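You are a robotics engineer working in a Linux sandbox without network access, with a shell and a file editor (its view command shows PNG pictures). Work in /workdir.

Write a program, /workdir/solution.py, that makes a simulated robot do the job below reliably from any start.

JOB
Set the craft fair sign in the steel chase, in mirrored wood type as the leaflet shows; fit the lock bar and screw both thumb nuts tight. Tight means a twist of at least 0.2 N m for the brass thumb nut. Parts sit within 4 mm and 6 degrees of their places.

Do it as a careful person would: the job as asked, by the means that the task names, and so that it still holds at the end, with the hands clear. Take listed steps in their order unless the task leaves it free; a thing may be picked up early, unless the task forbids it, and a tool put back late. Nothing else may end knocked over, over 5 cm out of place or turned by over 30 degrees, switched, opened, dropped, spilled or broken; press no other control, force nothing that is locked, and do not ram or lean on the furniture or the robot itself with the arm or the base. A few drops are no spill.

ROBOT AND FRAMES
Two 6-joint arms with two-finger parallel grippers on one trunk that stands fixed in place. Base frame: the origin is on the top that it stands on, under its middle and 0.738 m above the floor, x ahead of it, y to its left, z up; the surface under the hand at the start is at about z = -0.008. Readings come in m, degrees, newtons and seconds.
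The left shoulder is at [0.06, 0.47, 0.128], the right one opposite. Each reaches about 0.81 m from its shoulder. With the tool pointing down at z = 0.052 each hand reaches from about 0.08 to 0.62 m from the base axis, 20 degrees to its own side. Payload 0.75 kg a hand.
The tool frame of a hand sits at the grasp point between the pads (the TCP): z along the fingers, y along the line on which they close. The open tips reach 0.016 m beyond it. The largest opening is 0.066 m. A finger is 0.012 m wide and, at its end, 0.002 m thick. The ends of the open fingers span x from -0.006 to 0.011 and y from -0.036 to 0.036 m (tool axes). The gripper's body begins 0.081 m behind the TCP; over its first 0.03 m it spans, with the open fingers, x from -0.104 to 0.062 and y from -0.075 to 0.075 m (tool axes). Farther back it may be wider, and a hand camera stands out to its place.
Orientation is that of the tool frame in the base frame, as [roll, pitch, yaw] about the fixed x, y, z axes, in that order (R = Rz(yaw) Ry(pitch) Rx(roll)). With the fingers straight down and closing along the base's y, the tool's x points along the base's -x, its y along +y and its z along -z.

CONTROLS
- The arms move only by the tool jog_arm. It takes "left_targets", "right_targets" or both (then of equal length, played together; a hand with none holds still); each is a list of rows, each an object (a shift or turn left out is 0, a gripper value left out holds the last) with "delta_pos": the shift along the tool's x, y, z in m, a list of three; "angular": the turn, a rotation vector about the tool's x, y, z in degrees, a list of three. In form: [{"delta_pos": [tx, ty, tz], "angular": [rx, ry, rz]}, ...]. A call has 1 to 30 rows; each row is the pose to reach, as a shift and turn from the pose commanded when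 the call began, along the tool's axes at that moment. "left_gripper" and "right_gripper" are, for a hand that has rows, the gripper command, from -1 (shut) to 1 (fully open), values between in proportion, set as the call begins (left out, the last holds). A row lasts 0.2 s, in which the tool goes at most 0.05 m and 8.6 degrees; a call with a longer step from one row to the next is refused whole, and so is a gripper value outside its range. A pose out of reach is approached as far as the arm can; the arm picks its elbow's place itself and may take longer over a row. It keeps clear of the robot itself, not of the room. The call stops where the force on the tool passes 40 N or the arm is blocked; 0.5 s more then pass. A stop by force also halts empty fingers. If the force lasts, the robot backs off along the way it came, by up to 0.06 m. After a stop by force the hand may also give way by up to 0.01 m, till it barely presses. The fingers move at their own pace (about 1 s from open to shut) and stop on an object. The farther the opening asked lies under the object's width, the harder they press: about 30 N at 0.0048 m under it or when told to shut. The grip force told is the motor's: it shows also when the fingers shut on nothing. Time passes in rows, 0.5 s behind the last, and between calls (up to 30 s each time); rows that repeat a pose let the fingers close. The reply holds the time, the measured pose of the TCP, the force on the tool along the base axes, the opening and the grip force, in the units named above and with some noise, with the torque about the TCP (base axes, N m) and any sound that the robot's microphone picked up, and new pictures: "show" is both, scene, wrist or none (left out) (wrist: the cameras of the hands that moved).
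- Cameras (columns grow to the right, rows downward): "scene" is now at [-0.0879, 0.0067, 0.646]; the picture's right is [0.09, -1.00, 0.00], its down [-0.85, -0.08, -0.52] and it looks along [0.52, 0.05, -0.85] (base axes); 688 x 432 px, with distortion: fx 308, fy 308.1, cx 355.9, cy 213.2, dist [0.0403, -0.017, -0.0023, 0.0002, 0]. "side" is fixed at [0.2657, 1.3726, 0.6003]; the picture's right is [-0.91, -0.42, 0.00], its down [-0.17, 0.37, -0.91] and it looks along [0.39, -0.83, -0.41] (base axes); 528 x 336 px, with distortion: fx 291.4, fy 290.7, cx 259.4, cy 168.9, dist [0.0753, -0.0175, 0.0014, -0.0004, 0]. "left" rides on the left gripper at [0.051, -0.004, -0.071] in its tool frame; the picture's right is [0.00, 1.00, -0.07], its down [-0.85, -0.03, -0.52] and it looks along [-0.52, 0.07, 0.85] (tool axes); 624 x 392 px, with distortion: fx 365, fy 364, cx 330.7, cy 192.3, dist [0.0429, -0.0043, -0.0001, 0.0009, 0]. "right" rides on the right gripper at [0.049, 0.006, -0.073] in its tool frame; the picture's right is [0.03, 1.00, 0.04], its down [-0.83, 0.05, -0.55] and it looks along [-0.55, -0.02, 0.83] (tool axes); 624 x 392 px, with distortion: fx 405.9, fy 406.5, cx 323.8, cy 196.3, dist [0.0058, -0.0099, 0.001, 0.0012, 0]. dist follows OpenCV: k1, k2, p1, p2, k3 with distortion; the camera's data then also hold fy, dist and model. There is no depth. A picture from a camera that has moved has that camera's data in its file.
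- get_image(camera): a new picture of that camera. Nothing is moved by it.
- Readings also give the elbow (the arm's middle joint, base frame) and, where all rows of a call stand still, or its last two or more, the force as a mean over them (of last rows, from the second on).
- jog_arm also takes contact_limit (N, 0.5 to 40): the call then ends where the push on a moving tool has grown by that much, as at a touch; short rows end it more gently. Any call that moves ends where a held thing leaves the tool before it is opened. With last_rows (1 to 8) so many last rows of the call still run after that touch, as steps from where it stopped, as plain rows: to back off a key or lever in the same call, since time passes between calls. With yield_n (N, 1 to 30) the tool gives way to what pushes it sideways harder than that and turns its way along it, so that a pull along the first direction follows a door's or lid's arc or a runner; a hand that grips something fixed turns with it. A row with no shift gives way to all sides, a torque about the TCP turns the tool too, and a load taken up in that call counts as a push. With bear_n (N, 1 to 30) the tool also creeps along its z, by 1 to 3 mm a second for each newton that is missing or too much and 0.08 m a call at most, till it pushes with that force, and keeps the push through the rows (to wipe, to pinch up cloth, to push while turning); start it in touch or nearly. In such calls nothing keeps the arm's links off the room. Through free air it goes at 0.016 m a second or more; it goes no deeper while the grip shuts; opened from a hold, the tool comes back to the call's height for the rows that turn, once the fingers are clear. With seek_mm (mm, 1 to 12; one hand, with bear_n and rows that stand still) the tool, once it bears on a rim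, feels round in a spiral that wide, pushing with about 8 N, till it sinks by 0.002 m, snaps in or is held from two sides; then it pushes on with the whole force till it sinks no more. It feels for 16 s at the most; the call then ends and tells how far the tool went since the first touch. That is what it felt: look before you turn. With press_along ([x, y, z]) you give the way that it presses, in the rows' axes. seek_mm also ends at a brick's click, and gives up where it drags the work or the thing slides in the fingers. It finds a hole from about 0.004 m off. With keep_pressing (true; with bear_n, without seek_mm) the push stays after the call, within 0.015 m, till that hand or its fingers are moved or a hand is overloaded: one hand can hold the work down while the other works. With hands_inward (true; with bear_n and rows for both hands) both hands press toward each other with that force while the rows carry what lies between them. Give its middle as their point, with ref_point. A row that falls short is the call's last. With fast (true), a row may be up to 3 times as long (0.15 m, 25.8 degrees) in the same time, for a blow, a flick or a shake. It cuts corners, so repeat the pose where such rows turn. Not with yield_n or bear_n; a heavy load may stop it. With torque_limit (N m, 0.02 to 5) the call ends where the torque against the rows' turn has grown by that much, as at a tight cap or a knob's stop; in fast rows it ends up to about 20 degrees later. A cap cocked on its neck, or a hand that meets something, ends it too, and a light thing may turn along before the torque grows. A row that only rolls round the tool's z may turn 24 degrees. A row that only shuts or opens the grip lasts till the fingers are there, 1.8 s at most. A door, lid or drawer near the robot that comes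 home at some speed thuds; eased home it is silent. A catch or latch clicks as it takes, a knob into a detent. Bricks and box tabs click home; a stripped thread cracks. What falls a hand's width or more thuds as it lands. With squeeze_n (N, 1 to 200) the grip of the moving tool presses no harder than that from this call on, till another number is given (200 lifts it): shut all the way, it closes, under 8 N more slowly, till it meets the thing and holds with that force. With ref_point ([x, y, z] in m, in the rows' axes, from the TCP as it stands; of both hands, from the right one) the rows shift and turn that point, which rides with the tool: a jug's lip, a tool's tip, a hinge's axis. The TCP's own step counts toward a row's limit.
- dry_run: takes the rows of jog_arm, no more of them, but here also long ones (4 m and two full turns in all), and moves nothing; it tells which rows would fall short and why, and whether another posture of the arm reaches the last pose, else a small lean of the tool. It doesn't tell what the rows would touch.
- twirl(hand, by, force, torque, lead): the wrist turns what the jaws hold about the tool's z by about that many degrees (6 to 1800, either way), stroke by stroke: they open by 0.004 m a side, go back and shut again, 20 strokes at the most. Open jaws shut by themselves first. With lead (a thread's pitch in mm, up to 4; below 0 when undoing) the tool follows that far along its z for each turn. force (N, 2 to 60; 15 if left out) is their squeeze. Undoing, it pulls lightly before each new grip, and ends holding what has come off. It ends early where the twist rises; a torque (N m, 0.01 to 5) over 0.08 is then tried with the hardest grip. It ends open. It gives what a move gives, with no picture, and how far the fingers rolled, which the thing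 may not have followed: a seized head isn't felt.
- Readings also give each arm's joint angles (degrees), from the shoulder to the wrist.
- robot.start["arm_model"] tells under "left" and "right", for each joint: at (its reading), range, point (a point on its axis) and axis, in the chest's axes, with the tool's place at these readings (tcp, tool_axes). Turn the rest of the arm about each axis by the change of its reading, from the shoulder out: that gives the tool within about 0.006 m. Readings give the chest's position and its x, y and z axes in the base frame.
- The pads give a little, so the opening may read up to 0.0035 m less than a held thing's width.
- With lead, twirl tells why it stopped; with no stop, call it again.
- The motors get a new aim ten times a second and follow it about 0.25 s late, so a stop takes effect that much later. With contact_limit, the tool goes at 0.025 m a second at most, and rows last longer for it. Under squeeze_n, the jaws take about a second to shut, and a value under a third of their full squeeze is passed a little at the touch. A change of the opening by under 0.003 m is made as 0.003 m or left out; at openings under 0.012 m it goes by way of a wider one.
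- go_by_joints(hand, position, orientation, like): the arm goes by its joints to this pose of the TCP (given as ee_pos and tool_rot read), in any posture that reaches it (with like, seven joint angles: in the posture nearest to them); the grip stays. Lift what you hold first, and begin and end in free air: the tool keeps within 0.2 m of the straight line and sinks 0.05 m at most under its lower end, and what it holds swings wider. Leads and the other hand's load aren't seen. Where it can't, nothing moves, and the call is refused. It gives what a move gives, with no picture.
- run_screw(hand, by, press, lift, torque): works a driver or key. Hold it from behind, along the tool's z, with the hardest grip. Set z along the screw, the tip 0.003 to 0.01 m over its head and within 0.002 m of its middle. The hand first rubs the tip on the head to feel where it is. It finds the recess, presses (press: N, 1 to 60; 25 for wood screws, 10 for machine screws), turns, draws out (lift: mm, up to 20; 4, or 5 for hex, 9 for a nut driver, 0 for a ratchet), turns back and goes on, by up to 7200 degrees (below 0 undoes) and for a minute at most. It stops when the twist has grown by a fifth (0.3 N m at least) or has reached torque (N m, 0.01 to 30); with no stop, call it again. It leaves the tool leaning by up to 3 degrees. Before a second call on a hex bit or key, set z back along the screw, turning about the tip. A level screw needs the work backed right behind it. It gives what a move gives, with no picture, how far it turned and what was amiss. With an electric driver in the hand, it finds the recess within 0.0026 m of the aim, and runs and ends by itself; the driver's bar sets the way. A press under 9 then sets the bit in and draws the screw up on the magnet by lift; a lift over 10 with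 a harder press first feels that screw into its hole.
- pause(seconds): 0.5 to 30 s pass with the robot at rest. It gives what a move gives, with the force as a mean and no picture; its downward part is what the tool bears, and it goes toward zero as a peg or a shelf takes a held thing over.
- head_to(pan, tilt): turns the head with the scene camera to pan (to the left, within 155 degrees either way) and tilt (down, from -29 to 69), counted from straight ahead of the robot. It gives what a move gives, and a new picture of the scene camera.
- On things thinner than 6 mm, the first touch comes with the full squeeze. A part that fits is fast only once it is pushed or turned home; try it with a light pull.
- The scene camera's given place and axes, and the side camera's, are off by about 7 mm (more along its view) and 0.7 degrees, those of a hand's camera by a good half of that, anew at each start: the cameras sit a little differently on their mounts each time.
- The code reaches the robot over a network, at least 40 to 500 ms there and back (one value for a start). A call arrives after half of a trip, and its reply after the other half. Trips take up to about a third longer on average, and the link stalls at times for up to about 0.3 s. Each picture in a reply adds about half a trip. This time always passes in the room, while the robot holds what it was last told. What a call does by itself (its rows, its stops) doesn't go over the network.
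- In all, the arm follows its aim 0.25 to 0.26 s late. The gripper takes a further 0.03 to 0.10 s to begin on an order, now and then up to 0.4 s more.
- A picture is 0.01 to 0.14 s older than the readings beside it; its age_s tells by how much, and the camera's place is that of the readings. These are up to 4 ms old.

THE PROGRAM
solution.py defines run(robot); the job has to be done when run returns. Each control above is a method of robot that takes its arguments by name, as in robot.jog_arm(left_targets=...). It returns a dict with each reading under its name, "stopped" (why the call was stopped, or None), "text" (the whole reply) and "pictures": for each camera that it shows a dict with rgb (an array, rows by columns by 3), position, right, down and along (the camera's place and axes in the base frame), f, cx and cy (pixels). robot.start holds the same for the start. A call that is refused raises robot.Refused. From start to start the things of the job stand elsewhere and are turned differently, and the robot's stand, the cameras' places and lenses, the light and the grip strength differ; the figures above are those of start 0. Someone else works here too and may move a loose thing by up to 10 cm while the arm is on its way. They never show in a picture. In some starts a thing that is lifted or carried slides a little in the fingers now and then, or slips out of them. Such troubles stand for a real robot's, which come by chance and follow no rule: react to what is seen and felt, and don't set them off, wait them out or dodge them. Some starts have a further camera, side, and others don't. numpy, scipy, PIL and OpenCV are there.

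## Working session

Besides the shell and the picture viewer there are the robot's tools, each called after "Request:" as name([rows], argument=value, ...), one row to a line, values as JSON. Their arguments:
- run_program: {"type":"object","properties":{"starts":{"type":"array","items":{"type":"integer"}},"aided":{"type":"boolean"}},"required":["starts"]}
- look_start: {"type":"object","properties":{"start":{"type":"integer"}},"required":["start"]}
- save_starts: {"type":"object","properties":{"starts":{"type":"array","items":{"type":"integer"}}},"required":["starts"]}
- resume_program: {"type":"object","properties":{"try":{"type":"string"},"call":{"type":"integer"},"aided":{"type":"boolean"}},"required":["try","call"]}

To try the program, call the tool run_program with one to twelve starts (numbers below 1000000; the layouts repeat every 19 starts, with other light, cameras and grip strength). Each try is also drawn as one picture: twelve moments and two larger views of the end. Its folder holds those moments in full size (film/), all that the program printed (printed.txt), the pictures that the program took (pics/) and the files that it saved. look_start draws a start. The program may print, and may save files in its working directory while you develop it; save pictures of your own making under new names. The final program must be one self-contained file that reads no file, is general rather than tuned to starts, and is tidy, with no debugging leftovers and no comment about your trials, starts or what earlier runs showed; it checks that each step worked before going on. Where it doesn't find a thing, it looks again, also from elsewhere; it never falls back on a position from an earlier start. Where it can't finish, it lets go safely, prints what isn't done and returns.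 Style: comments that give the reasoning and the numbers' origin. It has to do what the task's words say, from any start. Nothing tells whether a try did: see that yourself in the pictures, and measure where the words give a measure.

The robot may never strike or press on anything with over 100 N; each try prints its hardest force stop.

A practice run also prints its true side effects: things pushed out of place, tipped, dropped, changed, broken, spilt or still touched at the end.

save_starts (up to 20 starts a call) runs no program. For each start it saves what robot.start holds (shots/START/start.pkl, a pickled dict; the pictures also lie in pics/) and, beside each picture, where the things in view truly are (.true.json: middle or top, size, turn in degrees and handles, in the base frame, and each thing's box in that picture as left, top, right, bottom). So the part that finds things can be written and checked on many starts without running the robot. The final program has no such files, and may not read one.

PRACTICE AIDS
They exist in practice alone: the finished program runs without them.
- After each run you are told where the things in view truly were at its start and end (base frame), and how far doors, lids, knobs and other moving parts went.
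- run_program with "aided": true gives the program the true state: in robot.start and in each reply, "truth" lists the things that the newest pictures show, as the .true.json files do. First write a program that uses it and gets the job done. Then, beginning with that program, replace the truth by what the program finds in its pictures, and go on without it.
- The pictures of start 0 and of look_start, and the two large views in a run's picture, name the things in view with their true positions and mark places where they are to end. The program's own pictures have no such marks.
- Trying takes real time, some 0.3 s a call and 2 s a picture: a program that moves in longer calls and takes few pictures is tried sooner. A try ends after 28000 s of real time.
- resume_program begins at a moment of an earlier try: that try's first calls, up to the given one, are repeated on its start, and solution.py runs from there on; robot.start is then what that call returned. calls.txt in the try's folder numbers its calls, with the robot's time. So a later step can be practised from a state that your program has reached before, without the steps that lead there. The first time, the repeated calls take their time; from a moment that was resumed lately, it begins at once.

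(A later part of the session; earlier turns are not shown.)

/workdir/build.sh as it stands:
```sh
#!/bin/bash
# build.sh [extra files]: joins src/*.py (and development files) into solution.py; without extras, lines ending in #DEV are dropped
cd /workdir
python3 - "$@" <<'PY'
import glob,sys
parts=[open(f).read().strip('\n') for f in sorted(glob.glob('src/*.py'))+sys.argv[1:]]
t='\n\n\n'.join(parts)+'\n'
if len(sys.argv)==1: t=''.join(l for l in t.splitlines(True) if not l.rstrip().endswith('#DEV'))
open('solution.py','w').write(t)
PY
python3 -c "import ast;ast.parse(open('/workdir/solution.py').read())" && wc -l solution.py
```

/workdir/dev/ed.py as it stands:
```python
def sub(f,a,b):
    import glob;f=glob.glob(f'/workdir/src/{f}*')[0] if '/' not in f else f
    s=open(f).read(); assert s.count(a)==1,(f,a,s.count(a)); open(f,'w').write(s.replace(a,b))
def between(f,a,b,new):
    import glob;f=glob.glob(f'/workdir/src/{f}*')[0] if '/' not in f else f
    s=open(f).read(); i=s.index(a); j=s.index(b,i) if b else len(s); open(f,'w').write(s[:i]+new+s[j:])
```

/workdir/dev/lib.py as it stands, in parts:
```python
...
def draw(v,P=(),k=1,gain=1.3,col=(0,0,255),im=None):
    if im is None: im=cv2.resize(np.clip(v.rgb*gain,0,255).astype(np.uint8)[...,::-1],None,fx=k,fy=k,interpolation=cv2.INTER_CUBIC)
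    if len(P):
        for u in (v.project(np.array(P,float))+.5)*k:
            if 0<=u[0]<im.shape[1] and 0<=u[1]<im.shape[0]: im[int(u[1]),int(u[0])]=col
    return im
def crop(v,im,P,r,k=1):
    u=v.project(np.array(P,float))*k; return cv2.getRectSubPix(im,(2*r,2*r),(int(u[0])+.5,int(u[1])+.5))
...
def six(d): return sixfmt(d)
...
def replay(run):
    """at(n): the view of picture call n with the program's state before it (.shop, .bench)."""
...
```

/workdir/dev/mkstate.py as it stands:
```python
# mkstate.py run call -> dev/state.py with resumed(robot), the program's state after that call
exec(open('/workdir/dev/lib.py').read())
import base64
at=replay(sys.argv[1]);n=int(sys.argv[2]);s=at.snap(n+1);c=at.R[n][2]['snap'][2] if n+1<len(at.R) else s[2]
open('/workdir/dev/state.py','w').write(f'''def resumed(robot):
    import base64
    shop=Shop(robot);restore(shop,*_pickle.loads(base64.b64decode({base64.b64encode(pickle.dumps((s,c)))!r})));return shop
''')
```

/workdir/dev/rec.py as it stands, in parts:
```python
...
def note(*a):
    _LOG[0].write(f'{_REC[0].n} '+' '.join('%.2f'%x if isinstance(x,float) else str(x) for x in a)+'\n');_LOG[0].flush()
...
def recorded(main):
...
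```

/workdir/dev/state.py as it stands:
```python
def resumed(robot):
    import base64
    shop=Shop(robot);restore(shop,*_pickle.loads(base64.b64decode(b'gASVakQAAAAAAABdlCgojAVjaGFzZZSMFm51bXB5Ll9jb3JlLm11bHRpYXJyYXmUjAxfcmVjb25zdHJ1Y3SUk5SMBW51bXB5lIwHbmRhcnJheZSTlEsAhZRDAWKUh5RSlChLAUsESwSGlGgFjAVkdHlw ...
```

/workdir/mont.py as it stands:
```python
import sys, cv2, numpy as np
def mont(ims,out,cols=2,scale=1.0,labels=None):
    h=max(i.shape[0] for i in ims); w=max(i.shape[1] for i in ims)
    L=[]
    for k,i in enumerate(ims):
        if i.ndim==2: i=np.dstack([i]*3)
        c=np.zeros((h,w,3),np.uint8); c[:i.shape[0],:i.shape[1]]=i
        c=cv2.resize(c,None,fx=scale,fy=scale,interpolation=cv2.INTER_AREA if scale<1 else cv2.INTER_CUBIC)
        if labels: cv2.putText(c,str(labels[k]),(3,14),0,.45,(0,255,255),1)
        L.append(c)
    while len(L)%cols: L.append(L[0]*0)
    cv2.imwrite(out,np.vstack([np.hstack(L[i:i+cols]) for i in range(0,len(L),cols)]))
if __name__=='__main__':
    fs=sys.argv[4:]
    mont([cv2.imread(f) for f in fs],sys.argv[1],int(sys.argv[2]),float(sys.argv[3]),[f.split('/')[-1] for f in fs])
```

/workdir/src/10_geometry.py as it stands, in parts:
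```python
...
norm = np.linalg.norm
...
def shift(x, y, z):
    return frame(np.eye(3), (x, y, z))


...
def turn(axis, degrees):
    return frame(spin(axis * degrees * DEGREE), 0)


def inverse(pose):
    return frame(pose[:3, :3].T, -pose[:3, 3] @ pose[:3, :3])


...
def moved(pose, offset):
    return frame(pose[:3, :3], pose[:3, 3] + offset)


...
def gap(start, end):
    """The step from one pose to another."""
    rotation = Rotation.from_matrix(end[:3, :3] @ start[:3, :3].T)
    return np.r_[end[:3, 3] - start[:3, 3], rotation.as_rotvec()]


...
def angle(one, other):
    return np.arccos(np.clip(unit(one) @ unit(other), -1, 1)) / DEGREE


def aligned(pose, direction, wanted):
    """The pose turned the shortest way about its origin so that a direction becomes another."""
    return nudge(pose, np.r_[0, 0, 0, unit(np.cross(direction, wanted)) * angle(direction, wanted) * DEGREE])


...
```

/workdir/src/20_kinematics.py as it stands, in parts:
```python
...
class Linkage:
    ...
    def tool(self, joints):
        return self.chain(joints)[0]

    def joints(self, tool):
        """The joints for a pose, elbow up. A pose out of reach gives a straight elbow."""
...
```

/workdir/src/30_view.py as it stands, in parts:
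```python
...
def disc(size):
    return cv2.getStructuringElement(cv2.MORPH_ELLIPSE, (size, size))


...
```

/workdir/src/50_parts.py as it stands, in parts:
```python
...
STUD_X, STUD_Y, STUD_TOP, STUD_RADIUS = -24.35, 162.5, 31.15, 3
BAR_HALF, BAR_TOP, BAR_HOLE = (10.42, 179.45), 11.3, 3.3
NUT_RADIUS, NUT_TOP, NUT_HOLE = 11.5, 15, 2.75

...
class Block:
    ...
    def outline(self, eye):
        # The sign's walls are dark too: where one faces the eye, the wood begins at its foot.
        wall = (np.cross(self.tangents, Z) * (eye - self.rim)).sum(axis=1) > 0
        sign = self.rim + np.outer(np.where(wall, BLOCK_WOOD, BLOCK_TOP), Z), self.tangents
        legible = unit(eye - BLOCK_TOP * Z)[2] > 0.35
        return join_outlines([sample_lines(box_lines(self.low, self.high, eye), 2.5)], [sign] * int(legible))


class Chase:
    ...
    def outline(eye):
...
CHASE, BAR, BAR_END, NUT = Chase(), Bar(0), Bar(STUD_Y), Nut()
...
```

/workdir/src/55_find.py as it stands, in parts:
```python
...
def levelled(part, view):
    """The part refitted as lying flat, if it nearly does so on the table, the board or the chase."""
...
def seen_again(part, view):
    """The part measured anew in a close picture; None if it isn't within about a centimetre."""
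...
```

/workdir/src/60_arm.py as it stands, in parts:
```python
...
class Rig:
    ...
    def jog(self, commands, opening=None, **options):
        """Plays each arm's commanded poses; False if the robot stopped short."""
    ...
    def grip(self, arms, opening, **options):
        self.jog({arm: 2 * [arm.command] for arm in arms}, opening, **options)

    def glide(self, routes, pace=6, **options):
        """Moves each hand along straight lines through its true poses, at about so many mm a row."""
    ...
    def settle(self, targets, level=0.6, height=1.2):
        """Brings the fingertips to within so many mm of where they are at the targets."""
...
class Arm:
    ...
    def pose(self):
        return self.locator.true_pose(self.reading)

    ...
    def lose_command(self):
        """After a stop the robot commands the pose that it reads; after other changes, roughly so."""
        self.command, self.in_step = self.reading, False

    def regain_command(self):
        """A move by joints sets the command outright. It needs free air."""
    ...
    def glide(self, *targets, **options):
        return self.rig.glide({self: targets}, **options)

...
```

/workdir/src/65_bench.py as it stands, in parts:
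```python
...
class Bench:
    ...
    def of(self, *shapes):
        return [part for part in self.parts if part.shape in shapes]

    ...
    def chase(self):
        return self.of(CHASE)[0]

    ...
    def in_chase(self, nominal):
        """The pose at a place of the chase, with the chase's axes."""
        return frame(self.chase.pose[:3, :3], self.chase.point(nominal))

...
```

```bash
cd /workdir && cat runs/014_start4/notes.txt | cut -c1-220
```

```text
1 back 253.40 roll 149.63 lag 0.37 z [-68.64 162.64  51.67] w 35.50 0.10 F [-1.6, 1.3, 0.7] M [0.11, 0.19, 0.06] [([0.296, 0.233, 0.037], -81.0, 0)]
4 settled 255.90 roll 148.13 lag 0.17 z [-68.11 162.78  49.5 ] w 35.50 0.10 F [-0.1, -0.3, 1.7] M [-0.14, -0.09, 0.05] [([0.296, 0.233, 0.037], -81.0, 0)]
5 stroke 260.80 roll -151.63 lag -0.07 z [-69.53 163.31  48.04] w 22.70 9.70 F [-0.3, 0.8, 3.8] M [0.09, 0.07, 0.07] [([0.295, 0.233, 0.036], -15.0, 0)]
6 back 264.70 roll 149.19 lag 0.74 z [-70.62 163.42  47.45] w 33.80 0.10 F [-1.6, 0.8, 0.9] M [-0.03, -0.21, -0.06] [([0.295, 0.233, 0.036], -15.0, 0)]
11 settled 269.00 roll 149.41 lag 0.29 z [-68.59 162.77  47.4 ] w 33.80 0.10 F [-0.6, 0.9, 1.1] M [-0.08, 0.03, 0.09] [([0.295, 0.233, 0.036], -15.0, 0)]
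12 stroke 273.90 roll -150.23 lag -0.08 z [-68.18 162.87  47.2 ] w 23.40 9.90 F [0.6, -0.3, 0.7] M [-0.11, -0.13, -0.04] [([0.295, 0.233, 0.035], 49.0, 0)]
13 back 277.90 roll 149.31 lag 0.61 z [-68.7  163.88  46.51] w 34.40 0.00 F [-1.6, 0.5, 0.3] M [-0.06, -0.17, -0.06] [([0.295, 0.233, 0.035], 49.0, 0)]
13 settled 277.90 roll 149.31 lag 0.61 z [-68.7  163.88  46.51] w 34.40 0.00 F [-1.6, 0.5, 0.3] M [-0.06, -0.17, -0.06] [([0.295, 0.233, 0.035], 49.0, 0)]
14 stroke 283.10 roll -149.87 lag -0.21 z [-69.   163.24  46.62] w 23.70 10.30 F [-1.0, -0.6, -0.2] M [-0.26, -0.11, 0.02] [([0.295, 0.233, 0.035], 111.0, 0)]
15 back 287.10 roll 149.28 lag 0.51 z [-69.09 163.57  46.62] w 33.80 0.00 F [-1.7, 0.0, 0.1] M [-0.01, 0.04, 0.01] [([0.295, 0.233, 0.035], 111.0, 0)]
15 settled 287.10 roll 149.28 lag 0.51 z [-69.09 163.57  46.62] w 33.80 0.00 F [-1.7, 0.0, 0.1] M [-0.01, 0.04, 0.01] [([0.295, 0.233, 0.035], 111.0, 0)]
16 stroke 292.30 roll -150.06 lag -0.15 z [-68.88 162.85  46.72] w 22.70 9.70 F [-0.6, 0.4, 0.1] M [-0.17, -0.11, 0.02] [([0.295, 0.233, 0.034], 167.0, 0)]
17 back 296.20 roll 149.09 lag 0.76 z [-68.7  163.88  46.62] w 33.80 0.00 F [-1.0, 0.2, 0.6] M [0.1, -0.06, -0.02] [([0.295, 0.233, 0.034], 167.0, 0)]
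20 settled 298.80 roll 148.11 lag 0.29 z [-68.64 163.94  45.71] w 33.80 0.10 F [0.1, -0.6, 2.6] M [-0.15, -0.09, 0.06] [([0.295, 0.233, 0.034], 167.0, 0)]
21 stroke 303.20 roll -151.14 lag -0.46 z [-70.71 163.39  44.57] w 22.70 9.80 F [1.3, -1.0, 5.2] M [-0.07, -0.17, -0.02] [([0.295, 0.233, 0.033], -123.0, 0)]
22 back 307.30 roll 149.03 lag 0.52 z [-70.13 164.52  44.56] w 33.80 0.00 F [-1.7, 1.6, 1.6] M [-0.13, -0.01, 0.01] [([0.295, 0.233, 0.033], -123.0, 0)]
24 settled 309.00 roll 148.94 lag 0.09 z [-68.3  163.36  44.31] w 33.80 0.00 F [0.1, 0.6, 2.7] M [0.23, 0.09, -0.06] [([0.295, 0.233, 0.033], -123.0, 0)]
25 stroke 315.60 roll -150.51 lag -0.45 z [-67.29 162.55  43.27] w 22.70 9.40 F [0.7, -1.0, 0.4] M [-0.11, -0.08, 0.02] [([0.295, 0.233, 0.032], -52.0, 0)]
26 back 319.70 roll 149.32 lag 0.23 z [-68.7  163.24  43.19] w 33.80 0.10 F [0.3, 0.7, -0.3] M [-0.16, -0.06, 0.05] [([0.295, 0.233, 0.032], -52.0, 0)]
26 settled 319.70 roll 149.32 lag 0.23 z [-68.7  163.24  43.19] w 33.80 0.10 F [0.3, 0.7, -0.3] M [-0.16, -0.06, 0.05] [([0.295, 0.233, 0.032], -52.0, 0)]
27 stroke 324.70 roll -150.26 lag -0.20 z [-69.09 162.92  42.71] w 23.50 9.70 F [-0.1, 0.3, 0.0] M [-0.05, -0.14, -0.03] [([0.295, 0.233, 0.032], 10.0, 0)]
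28 back 328.60 roll 149.54 lag 0.26 z [-69.3  163.83  42.71] w 33.40 0.10 F [-1.4, 0.9, 1.5] M [0.06, 0.2, 0.07] [([0.295, 0.233, 0.032], 10.0, 0)]
33 settled 332.90 roll 149.14 lag 0.33 z [-69.49 162.72  42.5 ] w 33.40 0.00 F [-2.4, 2.1, 0.6] M [0.19, 0.04, -0.03] [([0.295, 0.233, 0.032], 10.0, 0)]
34   > jog_arm stopped in row 15 (left hand): the held thing left the tool; the commanded pose is now the measured one
34 stroke 339.50 roll -150.59 lag 0.00 z [-59.97 159.57  45.85] w 4.60 0.10 F [-0.1, -1.2, 0.1] M [0.05, 0.0, -0.03] [([0.289, 0.233, 0.031], 177.0, 0)]
35 hard 340.60 roll -150.75 lag 0.16 z [-58.78 160.19  45.95] w 0.00 1.50 F [1.6, -1.0, 1.1] M [0.17, 0.1, -0.05] [([0.289, 0.233, 0.031], 177.0, 0)]
36 twist 341.80 roll -153.04 lag -0.55 z [-59.28 160.07  45.95] w 0.00 1.40 F [-1.9, 1.1, -1.0] M [-0.21, -0.09, 0.03] [([0.289, 0.233, 0.031], 177.0, 0)]
37 twist 342.90 roll -156.44 lag -0.15 z [-59.5  159.94  45.85] w 0.00 2.00 F [4.3, -4.2, 0.4] M [0.2, 0.07, -0.05] [([0.289, 0.233, 0.031], 177.0, 0)]
38 twist 344.10 roll -158.74 lag -0.85 z [-59.4  159.63  45.64] w 0.00 1.40 F [4.6, -3.7, 0.1] M [0.1, 0.2, 0.09] [([0.289, 0.233, 0.031], 177.0, 0)]
39 twist 345.40 roll -161.72 lag -0.87 z [-59.41 159.43  45.74] w 0.00 1.80 F [1.3, -1.0, -1.9] M [-0.05, -0.14, -0.01] [([0.289, 0.233, 0.031], 177.0, 0)]
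40 twist 346.50 roll -165.01 lag -0.58 z [-59.43 159.2   45.74] w 0.00 1.20 F [-1.8, 2.1, -1.9] M [-0.11, -0.25, -0.05] [([0.289, 0.233, 0.031], 177.0, 0)]
41 twist 347.60 roll -167.84 lag -0.75 z [-59.54 159.09  45.94] w 0.00 1.10 F [-1.2, 0.9, -0.4] M [-0.02, -0.12, -0.05] [([0.289, 0.233, 0.031], 177.0, 0)]
42 twist 348.80 roll -171.02 lag -0.57 z [-59.56 158.87  45.94] w 0.00 1.10 F [1.0, -2.2, -0.1] M [0.2, 0.06, 0.0] [([0.289, 0.233, 0.031], 177.0, 0)]
43 twist 349.90 roll -174.18 lag -0.41 z [-59.58 158.66  46.03] w 0.00 1.30 F [1.3, -0.1, 0.3] M [0.15, 0.0, -0.03] [([0.289, 0.233, 0.031], 177.0, 0)]
44 twist 351.10 roll -175.00 lag -2.59 z [-59.64 158.3   46.13] w 0.00 1.30 F [2.5, -0.9, 0.1] M [0.09, 0.16, 0.09] [([0.289, 0.233, 0.031], 177.0, 0)]
45   > jog_arm left hand out of reach, approached as far as the arm can: row 2 (row 2: joint 6 at its end (1 is at the shoulder); short by 0.003 m and 4.0 degrees)
45 twist 352.20 roll -174.86 lag 0.00 z [-59.63 158.31  46.13] w 0.00 1.70 F [3.6, -0.6, 1.4] M [-0.07, 0.05, 0.07] [([0.289, 0.233, 0.031], 177.0, 0)]
46 twist 353.30 roll -175.11 lag -2.75 z [-59.71 158.13  46.23] w 0.00 0.60 F [3.6, 0.2, -0.2] M [-0.11, -0.08, 0.09] [([0.289, 0.233, 0.031], 177.0, 0)]
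47 twist 354.50 roll -175.20 lag 354.34 z [-59.87 157.85  46.23] w 0.00 0.90 F [3.6, 0.1, 0.1] M [-0.11, -0.03, 0.03] [([0.289, 0.233, 0.031], 177.0, 0)]
48   > jog_arm left hand out of reach, approached as far as the arm can: row 2 (row 2: joint 6 at its end (1 is at the shoulder); short by 0.002 m and 9.0 degrees)
48 twist 355.60 roll -175.19 lag 0.00 z [-59.77 157.86  46.43] w 0.00 1.00 F [3.4, 1.3, 0.0] M [-0.19, -0.12, 0.03] [([0.289, 0.233, 0.031], 177.0, 0)]
49   > jog_arm left hand out of reach, approached as far as the arm can: row 2 (row 2: joint 6 at its end (1 is at the shoulder); short by 0.001 m and 9.0 degrees)
49 twist 356.70 roll -175.07 lag 0.00 z [-60.02 157.39  46.53] w 0.00 1.40 F [4.4, -0.1, 0.5] M [-0.12, -0.06, 0.04] [([0.289, 0.233, 0.031], 177.0, 0)]
50   > jog_arm left hand out of reach, approached as far as the arm can: row 2 (row 2: joint 6 at its end (1 is at the shoulder); short by 0.001 m and 9.0 degrees)
50 twist 357.90 roll -175.40 lag 0.00 z [-60.31 157.19  46.53] w 0.00 1.60 F [4.3, -1.3, 0.8] M [0.02, 0.09, 0.07] [([0.289, 0.233, 0.031], 177.0, 0)]
51   > jog_arm left hand out of reach, approached as far as the arm can: row 2 (row 2: joint 6 at its end (1 is at the shoulder); short by 0.001 m and 9.0 degrees)
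51 twist 359.00 roll -175.16 lag 0.00 z [-60.66 156.83  46.53] w 0.00 1.20 F [4.7, -1.4, 2.4] M [0.09, 0.12, 0.04] [([0.289, 0.233, 0.031], 177.0, 0)]
52   > jog_arm left hand out of reach, approached as far as the arm can: row 2 (row 2: joint 6 at its end (1 is at the shoulder); short by 0.001 m and 9.0 degrees)
52 twist 360.10 roll -175.16 lag 0.00 z [-60.75 156.64  46.53] w 0.00 1.10 F [5.2, 0.5, 2.0] M [0.06, 0.12, 0.06] [([0.289, 0.233, 0.031], 177.0, 0)]
53   > jog_arm left hand out of reach, approached as far as the arm can: row 2 (row 2: joint 6 at its end (1 is at the shoulder); short by 0.001 m and 9.0 degrees)
53 twist 361.30 roll -175.10 lag 0.00 z [-61.   155.76  46.73] w 0.00 1.20 F [5.0, 0.1, 1.4] M [0.05, 0.08, 0.07] [([0.289, 0.233, 0.031], 177.0, 0)]
54   > jog_arm left hand out of reach, approached as far as the arm can: row 2 (row 2: joint 6 at its end (1 is at the shoulder); short by 0.001 m and 9.0 degrees)
54 twist 362.40 roll -175.14 lag 0.00 z [-61.36 155.28  46.83] w 0.00 1.70 F [7.8, -1.9, 3.7] M [0.12, 0.15, 0.07] [([0.289, 0.233, 0.031], 177.0, 0)]
55   > jog_arm left hand out of reach, approached as far as the arm can: row 2 (row 2: joint 6 at its end (1 is at the shoulder); short by 0.001 m and 9.0 degrees)
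55 twist 363.60 roll -175.23 lag 0.00 z [-61.34 155.39  46.73] w 0.00 1.80 F [7.8, -1.3, 6.2] M [0.15, 0.19, 0.07] [([0.289, 0.233, 0.031], 177.0, 0)]
56   > jog_arm left hand out of reach, approached as far as the arm can: row 2 (row 2: joint 6 at its end (1 is at the shoulder); short by 0.001 m and 9.0 degrees)
56 twist 364.70 roll -175.26 lag 0.00 z [-61.41 155.11  46.63] w 0.00 1.90 F [7.4, -1.5, 4.1] M [0.21, 0.12, 0.01] [([0.289, 0.233, 0.031], 177.0, 0)]
57   > jog_arm left hand out of reach, approached as far as the arm can: row 2 (row 2: joint 6 at its end (1 is at the shoulder); short by 0.001 m and 9.0 degrees)
57 twist 365.80 roll -175.27 lag 0.00 z [-61.48 154.93  46.52] w 0.00 1.20 F [7.8, -1.5, 5.7] M [0.25, 0.07, 0.01] [([0.289, 0.233, 0.031], 177.0, 0)]
58 open 367.40 roll -175.08 lag -0.19 z [-70.89 147.39  46.43] w 33.90 0.00 F [1.7, -1.5, 1.4] M [0.06, -0.02, -0.07] [([0.289, 0.233, 0.031], 177.0, 0)]
58 end: sim 367.40 real 159.74 cpu 1.58
```

```bash
cd /workdir && python3 dev/mkstate.py 014_start4 33 && cat > dev/x.py <<'E'
def main(robot):
    shop=resumed(robot);bench=shop.bench;rig=shop.rig;arm=shop.arms[0]
    def tr(tag):
        r=rig.reply
        note(tag,'roll',arm.joints[5],'lag',arm.linkage.joints(arm.command)[5]-arm.joints[5],arm.pose[:3,3],'w',arm.opening,r['left_grasp_force'],'F',r['left_ft_force'],'M',r['left_moment'][2],[(t['centre'],t.get('yaw')) for t in r.get('truth',[]) if 'nut' in t['name']][:1])
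    def roll(by,opening,step=23,**o):
        n=int(abs(by)/step)+1
        return rig.jog({arm:[arm.command@turn(Z,by*k/n) for k in range(n+1)]},opening,**o)
    roll(120,0,squeeze_n=200,show='wrist');tr('stroke')
    for k in range(20):
        roll(7,0,show='wrist');tr('twist')
        if arm.opening<20: break
    rig.grip([arm],34,show='wrist');tr('open')
run=recorded(main)
E
./build.sh dev/rec.py dev/state.py dev/x.py; sed -n 120,126p runs/014_start4/calls.txt
```

```text
2187 solution.py
120 330.3 s jog_arm
121 331.2 s jog_arm
122 332.0 s jog_arm
123 332.9 s jog_arm
124 339.5 s jog_arm
125 340.6 s jog_arm
126 341.8 s jog_arm
```

Request:
resume_program(try="014_start4", call=123, aided=true)

```text
start 4: the program ran to its end; ended at 360 s after 22 calls; force stops 0; side effects: the hand isn't clear of ts chase; picture: runs/015_start4/film.png
truly, at the start (base frame, m): steel type chase middle [0.317, 0.069, 0.018], turned -91.0 degrees; letter r block middle [0.304, 0.354, 0.014], turned -48.0 degrees; letter i block middle [0.23, 0.475, 0.014], turned -144.0 degrees; letter a block middle [0.302, -0.167, 0.014], turned -71.0 degrees; letter f block middle [0.397, 0.376, 0.014], turned -174.0 degrees; flower block middle [0.399, -0.156, 0.014], turned -19.0 degrees; letter t block middle [0.236, 0.283, 0.014], turned -80.0 degrees; letter f block middle [0.28, -0.258, 0.014], turned 0.0 degrees; letter a block middle [0.297, 0.47, 0.014], turned -75.0 degrees; letter r block middle [0.377, -0.255, 0.014], turned 78.0 degrees; letter c block middle [0.325, -0.322, 0.014], turned 92.0 degrees; lock bar middle [0.218, -0.019, 0.008], turned -91.0 degrees; brass thumb nut middle [0.501, 0.189, 0.01], turned 70.0 degrees; brass thumb nut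 middle [0.46, 0.021, 0.01], turned 100.0 degrees; blue work board middle [0.361, 0.068, -0.003], turned -91.0 degrees; typesetting leaflet middle [0.66, 0.023, 0.123], turned -92.0 degrees
truly, at the end (base frame, m): steel type chase middle [0.317, 0.069, 0.018], turned -91.0 degrees; letter r block middle [0.304, 0.354, 0.014], turned -48.0 degrees; letter i block middle [0.23, 0.475, 0.014], turned -144.0 degrees; letter a block middle [0.302, -0.167, 0.014], turned -71.0 degrees; letter f block middle [0.397, 0.376, 0.014], turned -174.0 degrees; flower block middle [0.399, -0.156, 0.014], turned -19.0 degrees; letter t block middle [0.236, 0.283, 0.014], turned -80.0 degrees; letter f block middle [0.28, -0.258, 0.014], turned 0.0 degrees; letter a block middle [0.297, 0.47, 0.014], turned -75.0 degrees; letter r block middle [0.377, -0.255, 0.014], turned 78.0 degrees; letter c block middle [0.325, -0.322, 0.014], turned 92.0 degrees; lock bar middle [0.292, 0.069, 0.018], turned -91.0 degrees; brass thumb nut middle [0.295, 0.233, 0.031], turned 162.0 degrees; brass thumb nut middle [0.46, 0.021, 0.01], turned 100.0 degrees; blue work board middle [0.361, 0.068, -0.003], turned -91.0 degrees; purple t-shirt middle [0.324, -0.495, 0.023], its own corners (two of the hem, then the upper outer ends) [[0.237, -0.502, -0.008], [0.311, -0.49, -0.008], [0.369, -0.595, -0.008], [0.266, -0.419, -0.008]], the middle of its top edge [0.411, -0.523, -0.008], 21% lying open
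```

```bash
cd /workdir && cat runs/015_start4/notes.txt | cut -c1-200
```

```text
1 stroke roll 29.77 lag -0.30 [-68.97 163.77  42.5 ] w 23.00 33.20 F [-1.3, 0.9, -0.4] M -0.03 [([0.295, 0.233, 0.031], -110.0)]
2 twist roll 22.82 lag -0.35 [-68.94 163.82  42.5 ] w 23.00 32.90 F [-0.3, 0.0, -0.1] M 0.12 [([0.295, 0.233, 0.031], -116.0)]
3 twist roll 15.99 lag -0.52 [-68.89 163.87  42.5 ] w 23.00 33.20 F [0.6, 0.7, 0.3] M 0.11 [([0.295, 0.233, 0.031], -123.0)]
4 twist roll 9.01 lag -0.54 [-68.95 163.81  42.41] w 23.00 32.60 F [3.5, -2.5, 0.3] M 0.09 [([0.295, 0.233, 0.031], -130.0)]
5 twist roll 1.84 lag -0.37 [-68.9  163.86  42.41] w 23.00 33.20 F [2.2, -2.0, 0.6] M 0.06 [([0.295, 0.233, 0.031], -137.0)]
6 twist roll -5.53 lag -0.00 [-68.85 163.9   42.41] w 23.00 32.70 F [1.8, -2.3, 0.1] M -0.03 [([0.295, 0.233, 0.031], -145.0)]
7 twist roll -12.32 lag -0.21 [-68.8  163.93  42.42] w 23.00 33.20 F [0.6, 0.5, -0.4] M 0.00 [([0.295, 0.233, 0.031], -152.0)]
8 twist roll -19.40 lag -0.14 [-68.75 163.97  42.41] w 23.00 32.80 F [0.3, 0.0, -0.2] M -0.01 [([0.295, 0.233, 0.031], -159.0)]
9 twist roll -25.92 lag -0.62 [-68.7  164.    42.42] w 23.00 33.30 F [-0.3, -0.3, -1.3] M 0.10 [([0.295, 0.233, 0.031], -165.0)]
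10 twist roll -33.07 lag -0.46 [-68.65 164.02  42.33] w 23.00 33.30 F [1.7, -1.7, 0.2] M 0.03 [([0.295, 0.233, 0.031], -172.0)]
11 twist roll -39.77 lag -0.77 [-68.71 164.02  42.33] w 23.00 33.30 F [1.3, -1.3, 2.6] M 0.16 [([0.295, 0.233, 0.031], -179.0)]
12 twist roll -45.99 lag -1.54 [-68.67 163.97  42.32] w 23.00 32.70 F [0.9, -2.7, 2.9] M 0.23 [([0.295, 0.233, 0.031], 175.0)]
13 twist roll -52.22 lag -2.31 [-68.64 163.92  42.32] w 23.00 33.00 F [1.5, -2.6, 0.3] M 0.28 [([0.295, 0.233, 0.031], 169.0)]
14 twist roll -60.29 lag -1.25 [-68.59 163.74  42.31] w 23.20 32.20 F [1.4, -2.3, 0.4] M 0.19 [([0.295, 0.233, 0.031], 169.0)]
15 twist roll -67.76 lag -0.77 [-68.56 163.67  42.31] w 22.70 33.60 F [-0.7, 0.0, 0.4] M 0.13 [([0.295, 0.233, 0.031], 169.0)]
16 twist roll -74.24 lag -1.30 [-68.54 163.7   42.31] w 22.20 32.60 F [-1.5, 0.5, 0.2] M 0.14 [([0.295, 0.233, 0.031], 169.0)]
17 twist roll -79.97 lag -2.57 [-68.62 163.54  42.31] w 22.20 33.20 F [-2.1, 0.7, 0.3] M 0.44 [([0.295, 0.233, 0.031], 167.0)]
18 twist roll -86.61 lag -2.93 [-68.32 163.98  42.31] w 22.40 33.30 F [0.4, -1.0, 1.2] M 0.46 [([0.295, 0.233, 0.031], 163.0)]
19 twist roll -94.32 lag -2.21 [-67.43 164.71  42.31] w 22.70 33.10 F [0.4, 0.2, 0.0] M 0.37 [([0.295, 0.233, 0.031], 162.0)]
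20 twist roll -102.98 lag -0.55 [-65.53 165.16  42.09] w 22.60 33.00 F [1.8, 1.0, 0.4] M 0.16 [([0.295, 0.233, 0.031], 162.0)]
21 twist roll -109.41 lag -1.13 [-64.54 165.32  42.18] w 21.90 33.10 F [2.1, 0.7, -0.2] M 0.19 [([0.295, 0.233, 0.031], 162.0)]
22 open roll -110.87 lag 0.34 [-67.09 163.37  42.29] w 33.90 0.10 F [-0.9, 1.7, -0.4] M -0.03 [([0.295, 0.233, 0.031], 162.0)]
22 end: sim 359.60 real 50.63 cpu 1.17
```

```bash
cd /workdir
python3 dev/mkstate.py 012_start4 43 && cat > dev/x.py <<'E'
def main(robot):
    shop=resumed(robot);bench=shop.bench;rig=shop.rig;arm=shop.arms[0]
    stud=bench.in_chase((STUD_X,STUD_Y,STUD_TOP))
    T=moved(aligned(arm.pose,arm.pose[:3,2],-Z),-np.array([-.08,-.41,2.57]))
    def tr(tag):
        r=rig.reply
        note(tag,(arm.pose@shift(0,0,22))[:3,3]-(T@shift(0,0,22))[:3,3],'F',r['left_ft_force'],[(t['centre'],t.get('tilt')) for t in r.get('truth',[]) if 'nut' in t['name']][:1])
    for off in ((3.5,0),(0,2.5),(-2,0),(0,-1.5),(0,0)):
        o=np.r_[off,0]
        arm.glide(moved(T,o+3*Z),pace=2);rig.settle({arm:moved(T,o+2*Z)},.4);tr('over')
        arm.glide(moved(T,o-4*Z),pace=1.5,show='wrist');tr('on')
        if off[0]<3:
          for a in (0,90,180,270):
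            arm.glide(moved(T,o-5*Z+2.5*turn(Z,a)[:3,0]),pace=1.5);tr(' w')
          arm.glide(moved(T,o-5*Z),pace=1.5,show='wrist');tr('end')
run=recorded(main)
E
./build.sh dev/rec.py dev/state.py dev/x.py
```

```text
2189 solution.py
```

Request:
resume_program(try="012_start4", call=87, aided=true)

```text
start 4: the program ran to its end; ended at 256 s after 41 calls; force stops 0; side effects: ts nut0 is still touched; picture: runs/016_start4/film.png
truly, at the start (base frame, m): steel type chase middle [0.317, 0.069, 0.018], turned -91.0 degrees; letter r block middle [0.304, 0.354, 0.014], turned -48.0 degrees; letter i block middle [0.23, 0.475, 0.014], turned -144.0 degrees; letter a block middle [0.302, -0.167, 0.014], turned -71.0 degrees; letter f block middle [0.397, 0.376, 0.014], turned -174.0 degrees; flower block middle [0.399, -0.156, 0.014], turned -19.0 degrees; letter t block middle [0.236, 0.283, 0.014], turned -80.0 degrees; letter f block middle [0.28, -0.258, 0.014], turned 0.0 degrees; letter a block middle [0.297, 0.47, 0.014], turned -75.0 degrees; letter r block middle [0.377, -0.255, 0.014], turned 78.0 degrees; letter c block middle [0.325, -0.322, 0.014], turned 92.0 degrees; lock bar middle [0.218, -0.019, 0.008], turned -91.0 degrees; brass thumb nut middle [0.501, 0.189, 0.01], turned 70.0 degrees; brass thumb nut middle [0.46, 0.021, 0.01], turned 100.0 degrees; blue work board middle [0.361, 0.068, -0.003], turned -91.0 degrees; typesetting leaflet middle [0.66, 0.023, 0.123], turned -92.0 degrees
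truly, at the end (base frame, m): steel type chase middle [0.316, 0.069, 0.018], turned -91.0 degrees; letter r block middle [0.304, 0.354, 0.014], turned -48.0 degrees; letter i block middle [0.23, 0.475, 0.014], turned -144.0 degrees; letter a block middle [0.302, -0.167, 0.014], turned -71.0 degrees; letter f block middle [0.397, 0.376, 0.014], turned -174.0 degrees; flower block middle [0.399, -0.156, 0.014], turned -19.0 degrees; letter t block middle [0.236, 0.283, 0.014], turned -80.0 degrees; letter f block middle [0.28, -0.258, 0.014], turned 0.0 degrees; letter a block middle [0.297, 0.47, 0.014], turned -75.0 degrees; letter r block middle [0.377, -0.255, 0.014], turned 78.0 degrees; letter c block middle [0.325, -0.322, 0.014], turned 92.0 degrees; lock bar middle [0.291, 0.069, 0.018], turned -91.0 degrees; brass thumb nut middle [0.296, 0.231, 0.042], turned -83.0 degrees; brass thumb nut middle [0.46, 0.021, 0.01], turned 100.0 degrees; blue work board middle [0.361, 0.068, -0.003], turned -91.0 degrees; purple t-shirt middle [0.324, -0.495, 0.023], its own corners (two of the hem, then the upper outer ends) [[0.237, -0.502, -0.008], [0.311, -0.49, -0.008], [0.369, -0.595, -0.008], [0.266, -0.419, -0.008]], the middle of its top edge [0.411, -0.523, -0.008], 21% lying open
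```

```bash
cd /workdir && cat runs/016_start4/notes.txt | cut -c1-200
```

```text
3 over [3.55 0.03 2.72] F [-2.5, 3.7, -0.6] [([0.298, 0.234, 0.046], 0)]
4 on [ 3.04  0.24 -1.91] F [0.8, -0.6, 12.5] [([0.298, 0.234, 0.042], 0)]
10 over [1.56 1.36 1.39] F [-2.7, 4.0, 0.8] [([0.297, 0.235, 0.045], 0)]
11 on [ 0.46  2.75 -2.01] F [-2.3, 3.2, 11.3] [([0.295, 0.237, 0.042], 0)]
12  w [ 3.18  0.52 -2.03] F [-6.6, 5.8, 8.4] [([0.298, 0.234, 0.042], 0)]
13  w [ 2.14  2.05 -2.06] F [5.6, -7.4, 3.1] [([0.297, 0.236, 0.042], 1)]
14  w [ 1.67  2.59 -2.05] F [1.2, 0.0, 7.1] [([0.296, 0.236, 0.042], 1)]
15  w [ 2.18  0.54 -2.21] F [-4.8, 7.8, 7.6] [([0.297, 0.234, 0.042], 0)]
16 end [ 2.28  0.34 -2.45] F [0.9, -1.7, 17.4] [([0.297, 0.234, 0.042], 0)]
20 over [-2.17  0.1   1.43] F [2.2, -1.6, -5.1] [([0.292, 0.234, 0.045], 1)]
21 on [-2.8  -2.25 -2.8 ] F [-0.5, -0.7, 12.4] [([0.292, 0.232, 0.042], 1)]
22  w [-0.26 -2.92 -2.82] F [-7.3, 4.8, 5.7] [([0.294, 0.231, 0.042], 1)]
23  w [-0.03 -1.29 -3.07] F [6.7, -8.7, 0.5] [([0.295, 0.233, 0.041], 1)]
24  w [-0.13 -1.25 -3.07] F [6.1, -3.7, 4.7] [([0.295, 0.233, 0.041], 2)]
25  w [ 0.06 -1.78 -5.22] F [-1.1, 3.0, -0.8] [([0.295, 0.233, 0.039], 1)]
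26 end [-0.2  -0.95 -4.51] F [9.8, -9.5, -4.6] [([0.295, 0.233, 0.04], 2)]
28 over [-0.1  -1.34  1.91] F [6.9, -7.1, -1.8] [([0.295, 0.233, 0.046], 1)]
29 on [ 0.07 -1.24 -6.4 ] F [-0.7, 0.9, 0.5] [([0.295, 0.233, 0.038], 0)]
30  w [-0.01 -1.13 -6.44] F [-7.7, 4.7, -1.9] [([0.295, 0.233, 0.038], 0)]
31  w [ 0.02 -1.28 -6.41] F [7.3, -8.5, -2.6] [([0.295, 0.233, 0.038], 0)]
32  w [ 0.05 -1.3  -6.31] F [10.8, -8.3, -3.3] [([0.295, 0.233, 0.038], 0)]
33  w [ 0.07 -1.13 -6.46] F [-6.0, 8.8, 1.1] [([0.295, 0.233, 0.038], 0)]
34 end [ 0.11 -1.19 -6.39] F [5.2, -5.4, -0.8] [([0.295, 0.233, 0.038], 0)]
35 over [-0.08  0.05  2.62] F [0.4, -0.6, -6.4] [([0.295, 0.234, 0.047], 0)]
36 on [ 0.12  0.47 -2.59] F [-1.8, 1.8, 8.1] [([0.295, 0.234, 0.042], 0)]
37  w [ 3.12 -1.43 -2.73] F [-5.7, 4.4, 9.1] [([0.298, 0.232, 0.042], 0)]
38  w [ 1.59 -0.06 -2.46] F [5.5, -5.7, 3.1] [([0.296, 0.234, 0.042], 1)]
39  w [ 0.99 -0.27 -2.54] F [1.9, 0.7, 7.6] [([0.296, 0.234, 0.042], 1)]
40  w [ 1.08 -2.73 -2.61] F [-4.9, 5.3, 7.2] [([0.296, 0.231, 0.042], 0)]
41 end [ 1.07 -2.73 -2.54] F [2.0, -2.8, 13.6] [([0.296, 0.231, 0.042], 1)]
41 end: sim 256.20 real 93.49 cpu 1.05
```

```bash
cd /workdir && cat > dev/t_nut.py <<'E'
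exec(open('dev/lib.py').read())
at=replay('012_start4');print(at.calls)
v0=at(29);nut=min(v0.bench.of(NUT),key=lambda n:norm(n.middle-[138,123,8]))
f=seen_again(nut,v0);l=levelled(f,v0);print(f.pose[:3,3],f.support,l.pose[:3,3],l.support,l.scale)
s=at.shop(32,33);g=inverse(s.arms[0].pose)@l.pose;print('grip',g[:3,3])
ims=[crop(v0,draw(v0,l.outline(v0)[0],k=5),l.face,300,5)]
for n in (36,38,45):
    v=at(n);p=replace(l,pose=v.tool@g);q=seen_again(p,v);print(n,six(gap(g,inverse(v.tool)@q.pose)),q.support)
    ims.append(crop(v,draw(v,p.outline(v)[0],k=5),p.face,300,5))
ims=[cv2.dilate((i[...,2:]==255)*(i[...,1:2]==0)*np.uint8(255),disc(5))[...,None]|i for i in ims]
mont(ims,'v/a.png',2,1,['']*4)
E
python3 dev/t_nut.py
```

```text
[6, 7, 13, 14, 24, 25, 29, 36, 38, 45, 47]
[137.49 122.53   0.39] 0.7804037077289927 [137.75 123.2   -0.  ] 0.7282507890396973 1.0039582662294622
grip [ 0.14 -0.08 21.52]
36 [-1.25 -0.07  1.83  0.4   0.29  0.  ] 0.6693805971146952
38 [-0.54 -0.03  1.08  0.66  1.26 -0.  ] 0.660439333241819
45 [-0.56 -0.    1.07  0.84  1.27 -0.  ] 0.7044573248606613
```

View /workdir/v/a.png

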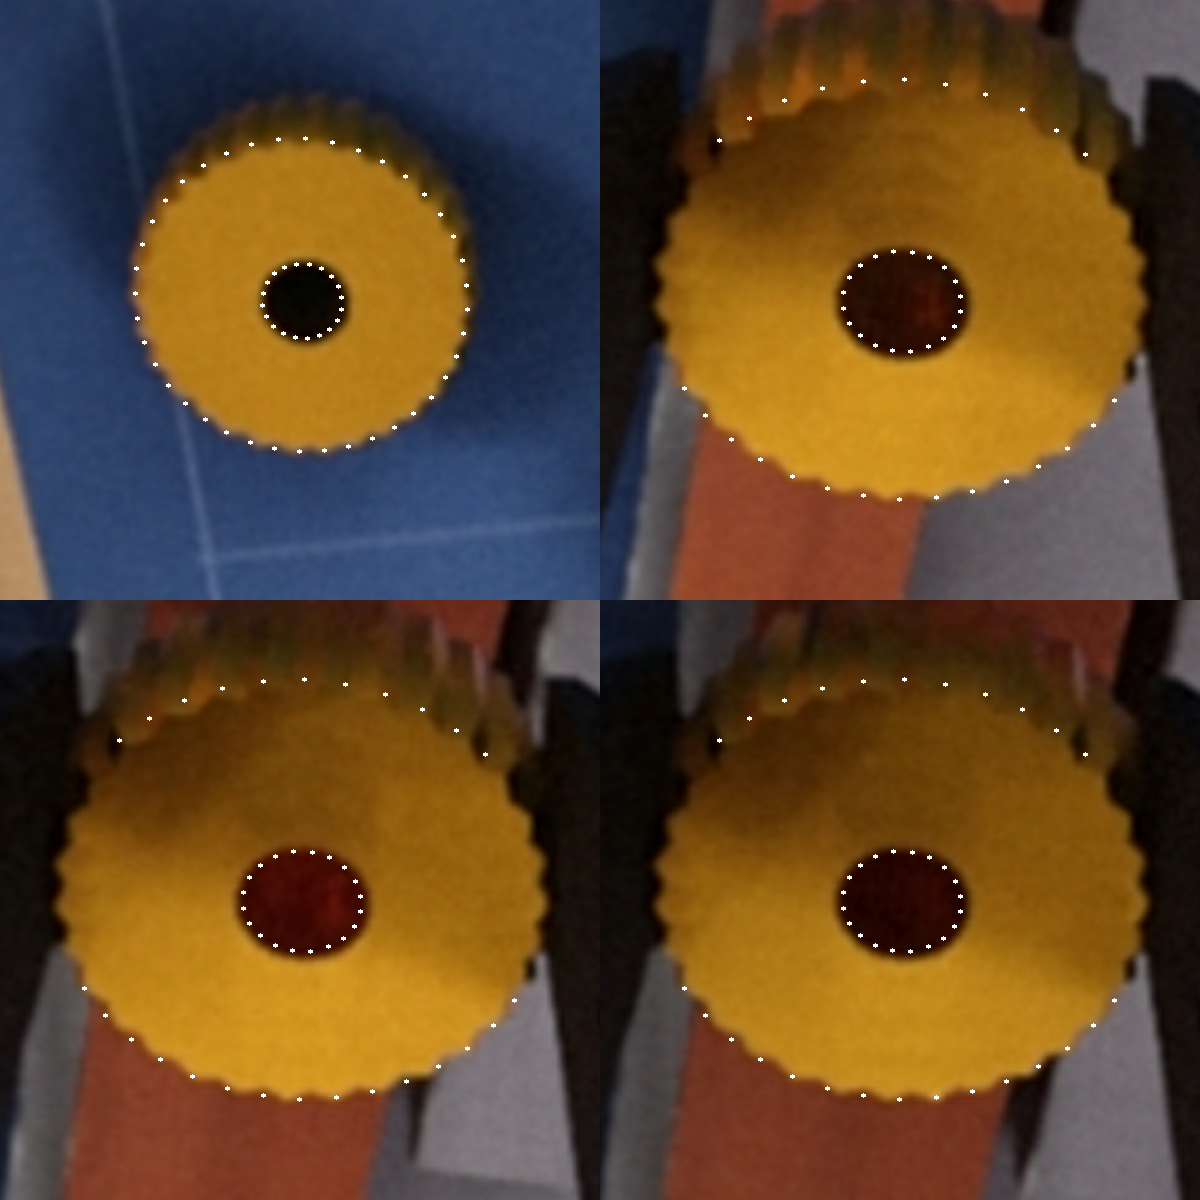

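```bash
cd /workdir && python3 - <<'E'
exec(open('dev/ed.py').read())
sub('50','NUT_RADIUS, NUT_TOP, NUT_HOLE = 11.5, 15, 2.75','NUT_RADIUS, NUT_TOP, NUT_HOLE = 11.25, 15, 3.08')
E
python3 dev/t_nut.py; cat > dev/x.py <<'E'
def main(robot):
    shop=resumed(robot);bench=shop.bench;rig=shop.rig;arm=shop.arms[0]
    T=moved(aligned(arm.pose,arm.pose[:3,2],-Z),-np.array([-.08,-.41,2.57])+[.05,-1.2,-2.1])
    def tr(tag):
        r=rig.reply
        note(tag,r['time'],(arm.pose@shift(0,0,22))[:3,3]-(T@shift(0,0,22))[:3,3],round(angle(arm.pose[:3,2],-Z),1),'F',r['left_ft_force'],[(t['centre'],t.get('tilt')) for t in r.get('truth',[]) if 'nut' in t['name'] or 'chase' in t['name']][:2])
    for off in ((2.5,0),(0,2.5),(-1.5,0),(0,-1.5),(.7,.7),(0,0)):
        o=np.r_[off,0]
        arm.glide(moved(arm.pose,16*Z),pace=2);arm.regain_command()
        arm.glide(moved(T,o+3*Z),pace=2);rig.settle({arm:moved(T,o+2*Z)},.4);tr('over')
        rig.jog({arm:3*[arm.command]},bear_n=5,seek_mm=3,show='wrist');arm.lose_command();tr('sought')
run=recorded(main)
E
./build.sh dev/rec.py dev/state.py dev/x.py
```

```text
[6, 7, 13, 14, 24, 25, 29, 36, 38, 45, 47]
[137.59 122.48   1.56] 0.8656405332882272 [137.56 123.3    0.  ] 0.8364678148872642 1.0039582842122943
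grip [ 0.08  0.13 21.52]
36 [-0.05 -0.21  0.08  0.25  0.35  0.  ] 0.9415471050597986
38 [ 0.02 -0.12  0.   -0.09  0.47 -0.  ] 0.9244346718115419
45 [-0.21 -0.14  0.19  0.01  0.08  0.  ] 0.9340703668529544
2185 solution.py
```

Request:
resume_program(try="012_start4", call=87, aided=true)

```text
start 4: the program ran to its end; ended at 332 s after 34 calls; force stops 0; side effects: ts chase is still touched; ts nut0 is still touched; picture: runs/017_start4/film.png
truly, at the start (base frame, m): steel type chase middle [0.317, 0.069, 0.018], turned -91.0 degrees; letter r block middle [0.304, 0.354, 0.014], turned -48.0 degrees; letter i block middle [0.23, 0.475, 0.014], turned -144.0 degrees; letter a block middle [0.302, -0.167, 0.014], turned -71.0 degrees; letter f block middle [0.397, 0.376, 0.014], turned -174.0 degrees; flower block middle [0.399, -0.156, 0.014], turned -19.0 degrees; letter t block middle [0.236, 0.283, 0.014], turned -80.0 degrees; letter f block middle [0.28, -0.258, 0.014], turned 0.0 degrees; letter a block middle [0.297, 0.47, 0.014], turned -75.0 degrees; letter r block middle [0.377, -0.255, 0.014], turned 78.0 degrees; letter c block middle [0.325, -0.322, 0.014], turned 92.0 degrees; lock bar middle [0.218, -0.019, 0.008], turned -91.0 degrees; brass thumb nut middle [0.501, 0.189, 0.01], turned 70.0 degrees; brass thumb nut middle [0.46, 0.021, 0.01], turned 100.0 degrees; blue work board middle [0.361, 0.068, -0.003], turned -91.0 degrees; typesetting leaflet middle [0.66, 0.023, 0.123], turned -92.0 degrees
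truly, at the end (base frame, m): steel type chase middle [0.316, 0.069, 0.018], turned -91.0 degrees; letter r block middle [0.305, 0.354, 0.014], turned -48.0 degrees; letter i block middle [0.23, 0.475, 0.014], turned -144.0 degrees; letter a block middle [0.303, -0.167, 0.014], turned -71.0 degrees; letter f block middle [0.397, 0.376, 0.014], turned -174.0 degrees; flower block middle [0.399, -0.156, 0.014], turned -19.0 degrees; letter t block middle [0.236, 0.283, 0.014], turned -80.0 degrees; letter f block middle [0.281, -0.258, 0.014], turned 0.0 degrees; letter a block middle [0.297, 0.47, 0.014], turned -75.0 degrees; letter r block middle [0.378, -0.255, 0.014], turned 78.0 degrees; letter c block middle [0.325, -0.322, 0.014], turned 92.0 degrees; lock bar middle [0.291, 0.069, 0.018], turned -91.0 degrees; brass thumb nut middle [0.302, 0.228, 0.037], turned -82.0 degrees; brass thumb nut middle [0.46, 0.021, 0.01], turned 100.0 degrees; blue work board middle [0.361, 0.068, -0.003], turned -91.0 degrees; purple t-shirt middle [0.324, -0.495, 0.023], its own corners (two of the hem, then the upper outer ends) [[0.237, -0.502, -0.008], [0.311, -0.49, -0.008], [0.369, -0.595, -0.008], [0.266, -0.419, -0.008]], the middle of its top edge [0.411, -0.523, -0.008], 21% lying open
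```

```bash
cd /workdir && cat runs/017_start4/notes.txt | cut -c1-330
```

```text
7 over 203.00 [3.07 0.19 1.5 ] 0.20 F [-2.5, 3.0, -0.2] [([0.317, 0.069, 0.018], 0), ([0.298, 0.233, 0.043], 0)]
8   > jog_arm the left tool went since the first touch: [-0.0026, 0.0012, -0.0043] / stopped in row 3 (left hand): it sank and bears again, or is held from two sides; the commanded pose is now the measured one
8 sought 217.80 [ 0.66  0.99 -4.19] 1.50 F [2.2, -1.8, 4.8] [([0.317, 0.069, 0.018], 0), ([0.296, 0.233, 0.038], 0)]
12 over 224.90 [0.38 2.66 1.2 ] 0.30 F [2.1, -1.3, 2.9] [([0.317, 0.069, 0.018], 0), ([0.295, 0.235, 0.043], 2)]
13   > jog_arm the left tool went since the first touch: [0.0001, -0.0001, -0.0011]
13 sought 242.80 [ 0.55  0.91 -5.41] 0.40 F [-5.3, 5.6, 6.2] [([0.317, 0.069, 0.018], 0), ([0.295, 0.233, 0.038], 0)]
16 over 248.50 [-1.49  0.11  2.53] 0.00 F [-0.7, 1.0, 1.3] [([0.317, 0.069, 0.018], 0), ([0.293, 0.232, 0.045], 0)]
17   > jog_arm the left tool went since the first touch: [0.0019, 0.0015, -0.004] / stopped in row 3 (left hand): it sank and bears again, or is held from two sides; the commanded pose is now the measured one
17 sought 259.40 [ 0.1   0.96 -5.11] 1.10 F [1.8, -2.2, 4.5] [([0.317, 0.069, 0.018], 0), ([0.295, 0.233, 0.038], 0)]
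21 over 266.10 [-0.16 -1.27  1.22] 0.00 F [1.0, -0.8, 3.2] [([0.316, 0.069, 0.018], 0), ([0.295, 0.23, 0.044], 1)]
22   > jog_arm the left tool went since the first touch: [-0.0005, 0.0029, -0.0042] / stopped in row 3 (left hand): it sank and bears again, or is held from two sides; the commanded pose is now the measured one
22 sought 282.60 [-0.81  1.3  -5.35] 0.80 F [2.5, -2.7, 4.0] [([0.316, 0.069, 0.018], 0), ([0.294, 0.233, 0.038], 0)]
25 over 288.40 [0.48 0.65 1.71] 0.20 F [1.0, -0.1, 3.6] [([0.316, 0.069, 0.018], 0), ([0.296, 0.232, 0.045], 1)]
26   > jog_arm the left tool went since the first touch: [-0.0024, 0.0013, -0.0046]
26 sought 305.80 [-1.26  1.16 -6.22] 0.40 F [-2.8, 1.9, 9.4] [([0.316, 0.069, 0.018], 0), ([0.294, 0.233, 0.038], 0)]
33 over 314.70 [ 0.15 -0.25  2.12] 0.10 F [0.4, -0.2, -4.8] [([0.316, 0.069, 0.018], 0), ([0.295, 0.231, 0.046], 0)]
34   > jog_arm the left tool went since the first touch: [0.0036, 0.0003, -0.0051] / stopped in row 3 (left hand): it sank and bears again, or is held from two sides; the commanded pose is now the measured one
34 sought 331.70 [ 7.13 -3.76 -7.41] 1.20 F [2.8, -3.5, 4.3] [([0.316, 0.069, 0.018], 0), ([0.302, 0.228, 0.037], 1)]
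34 end: sim 331.70 real 205.99 cpu 0.98
```

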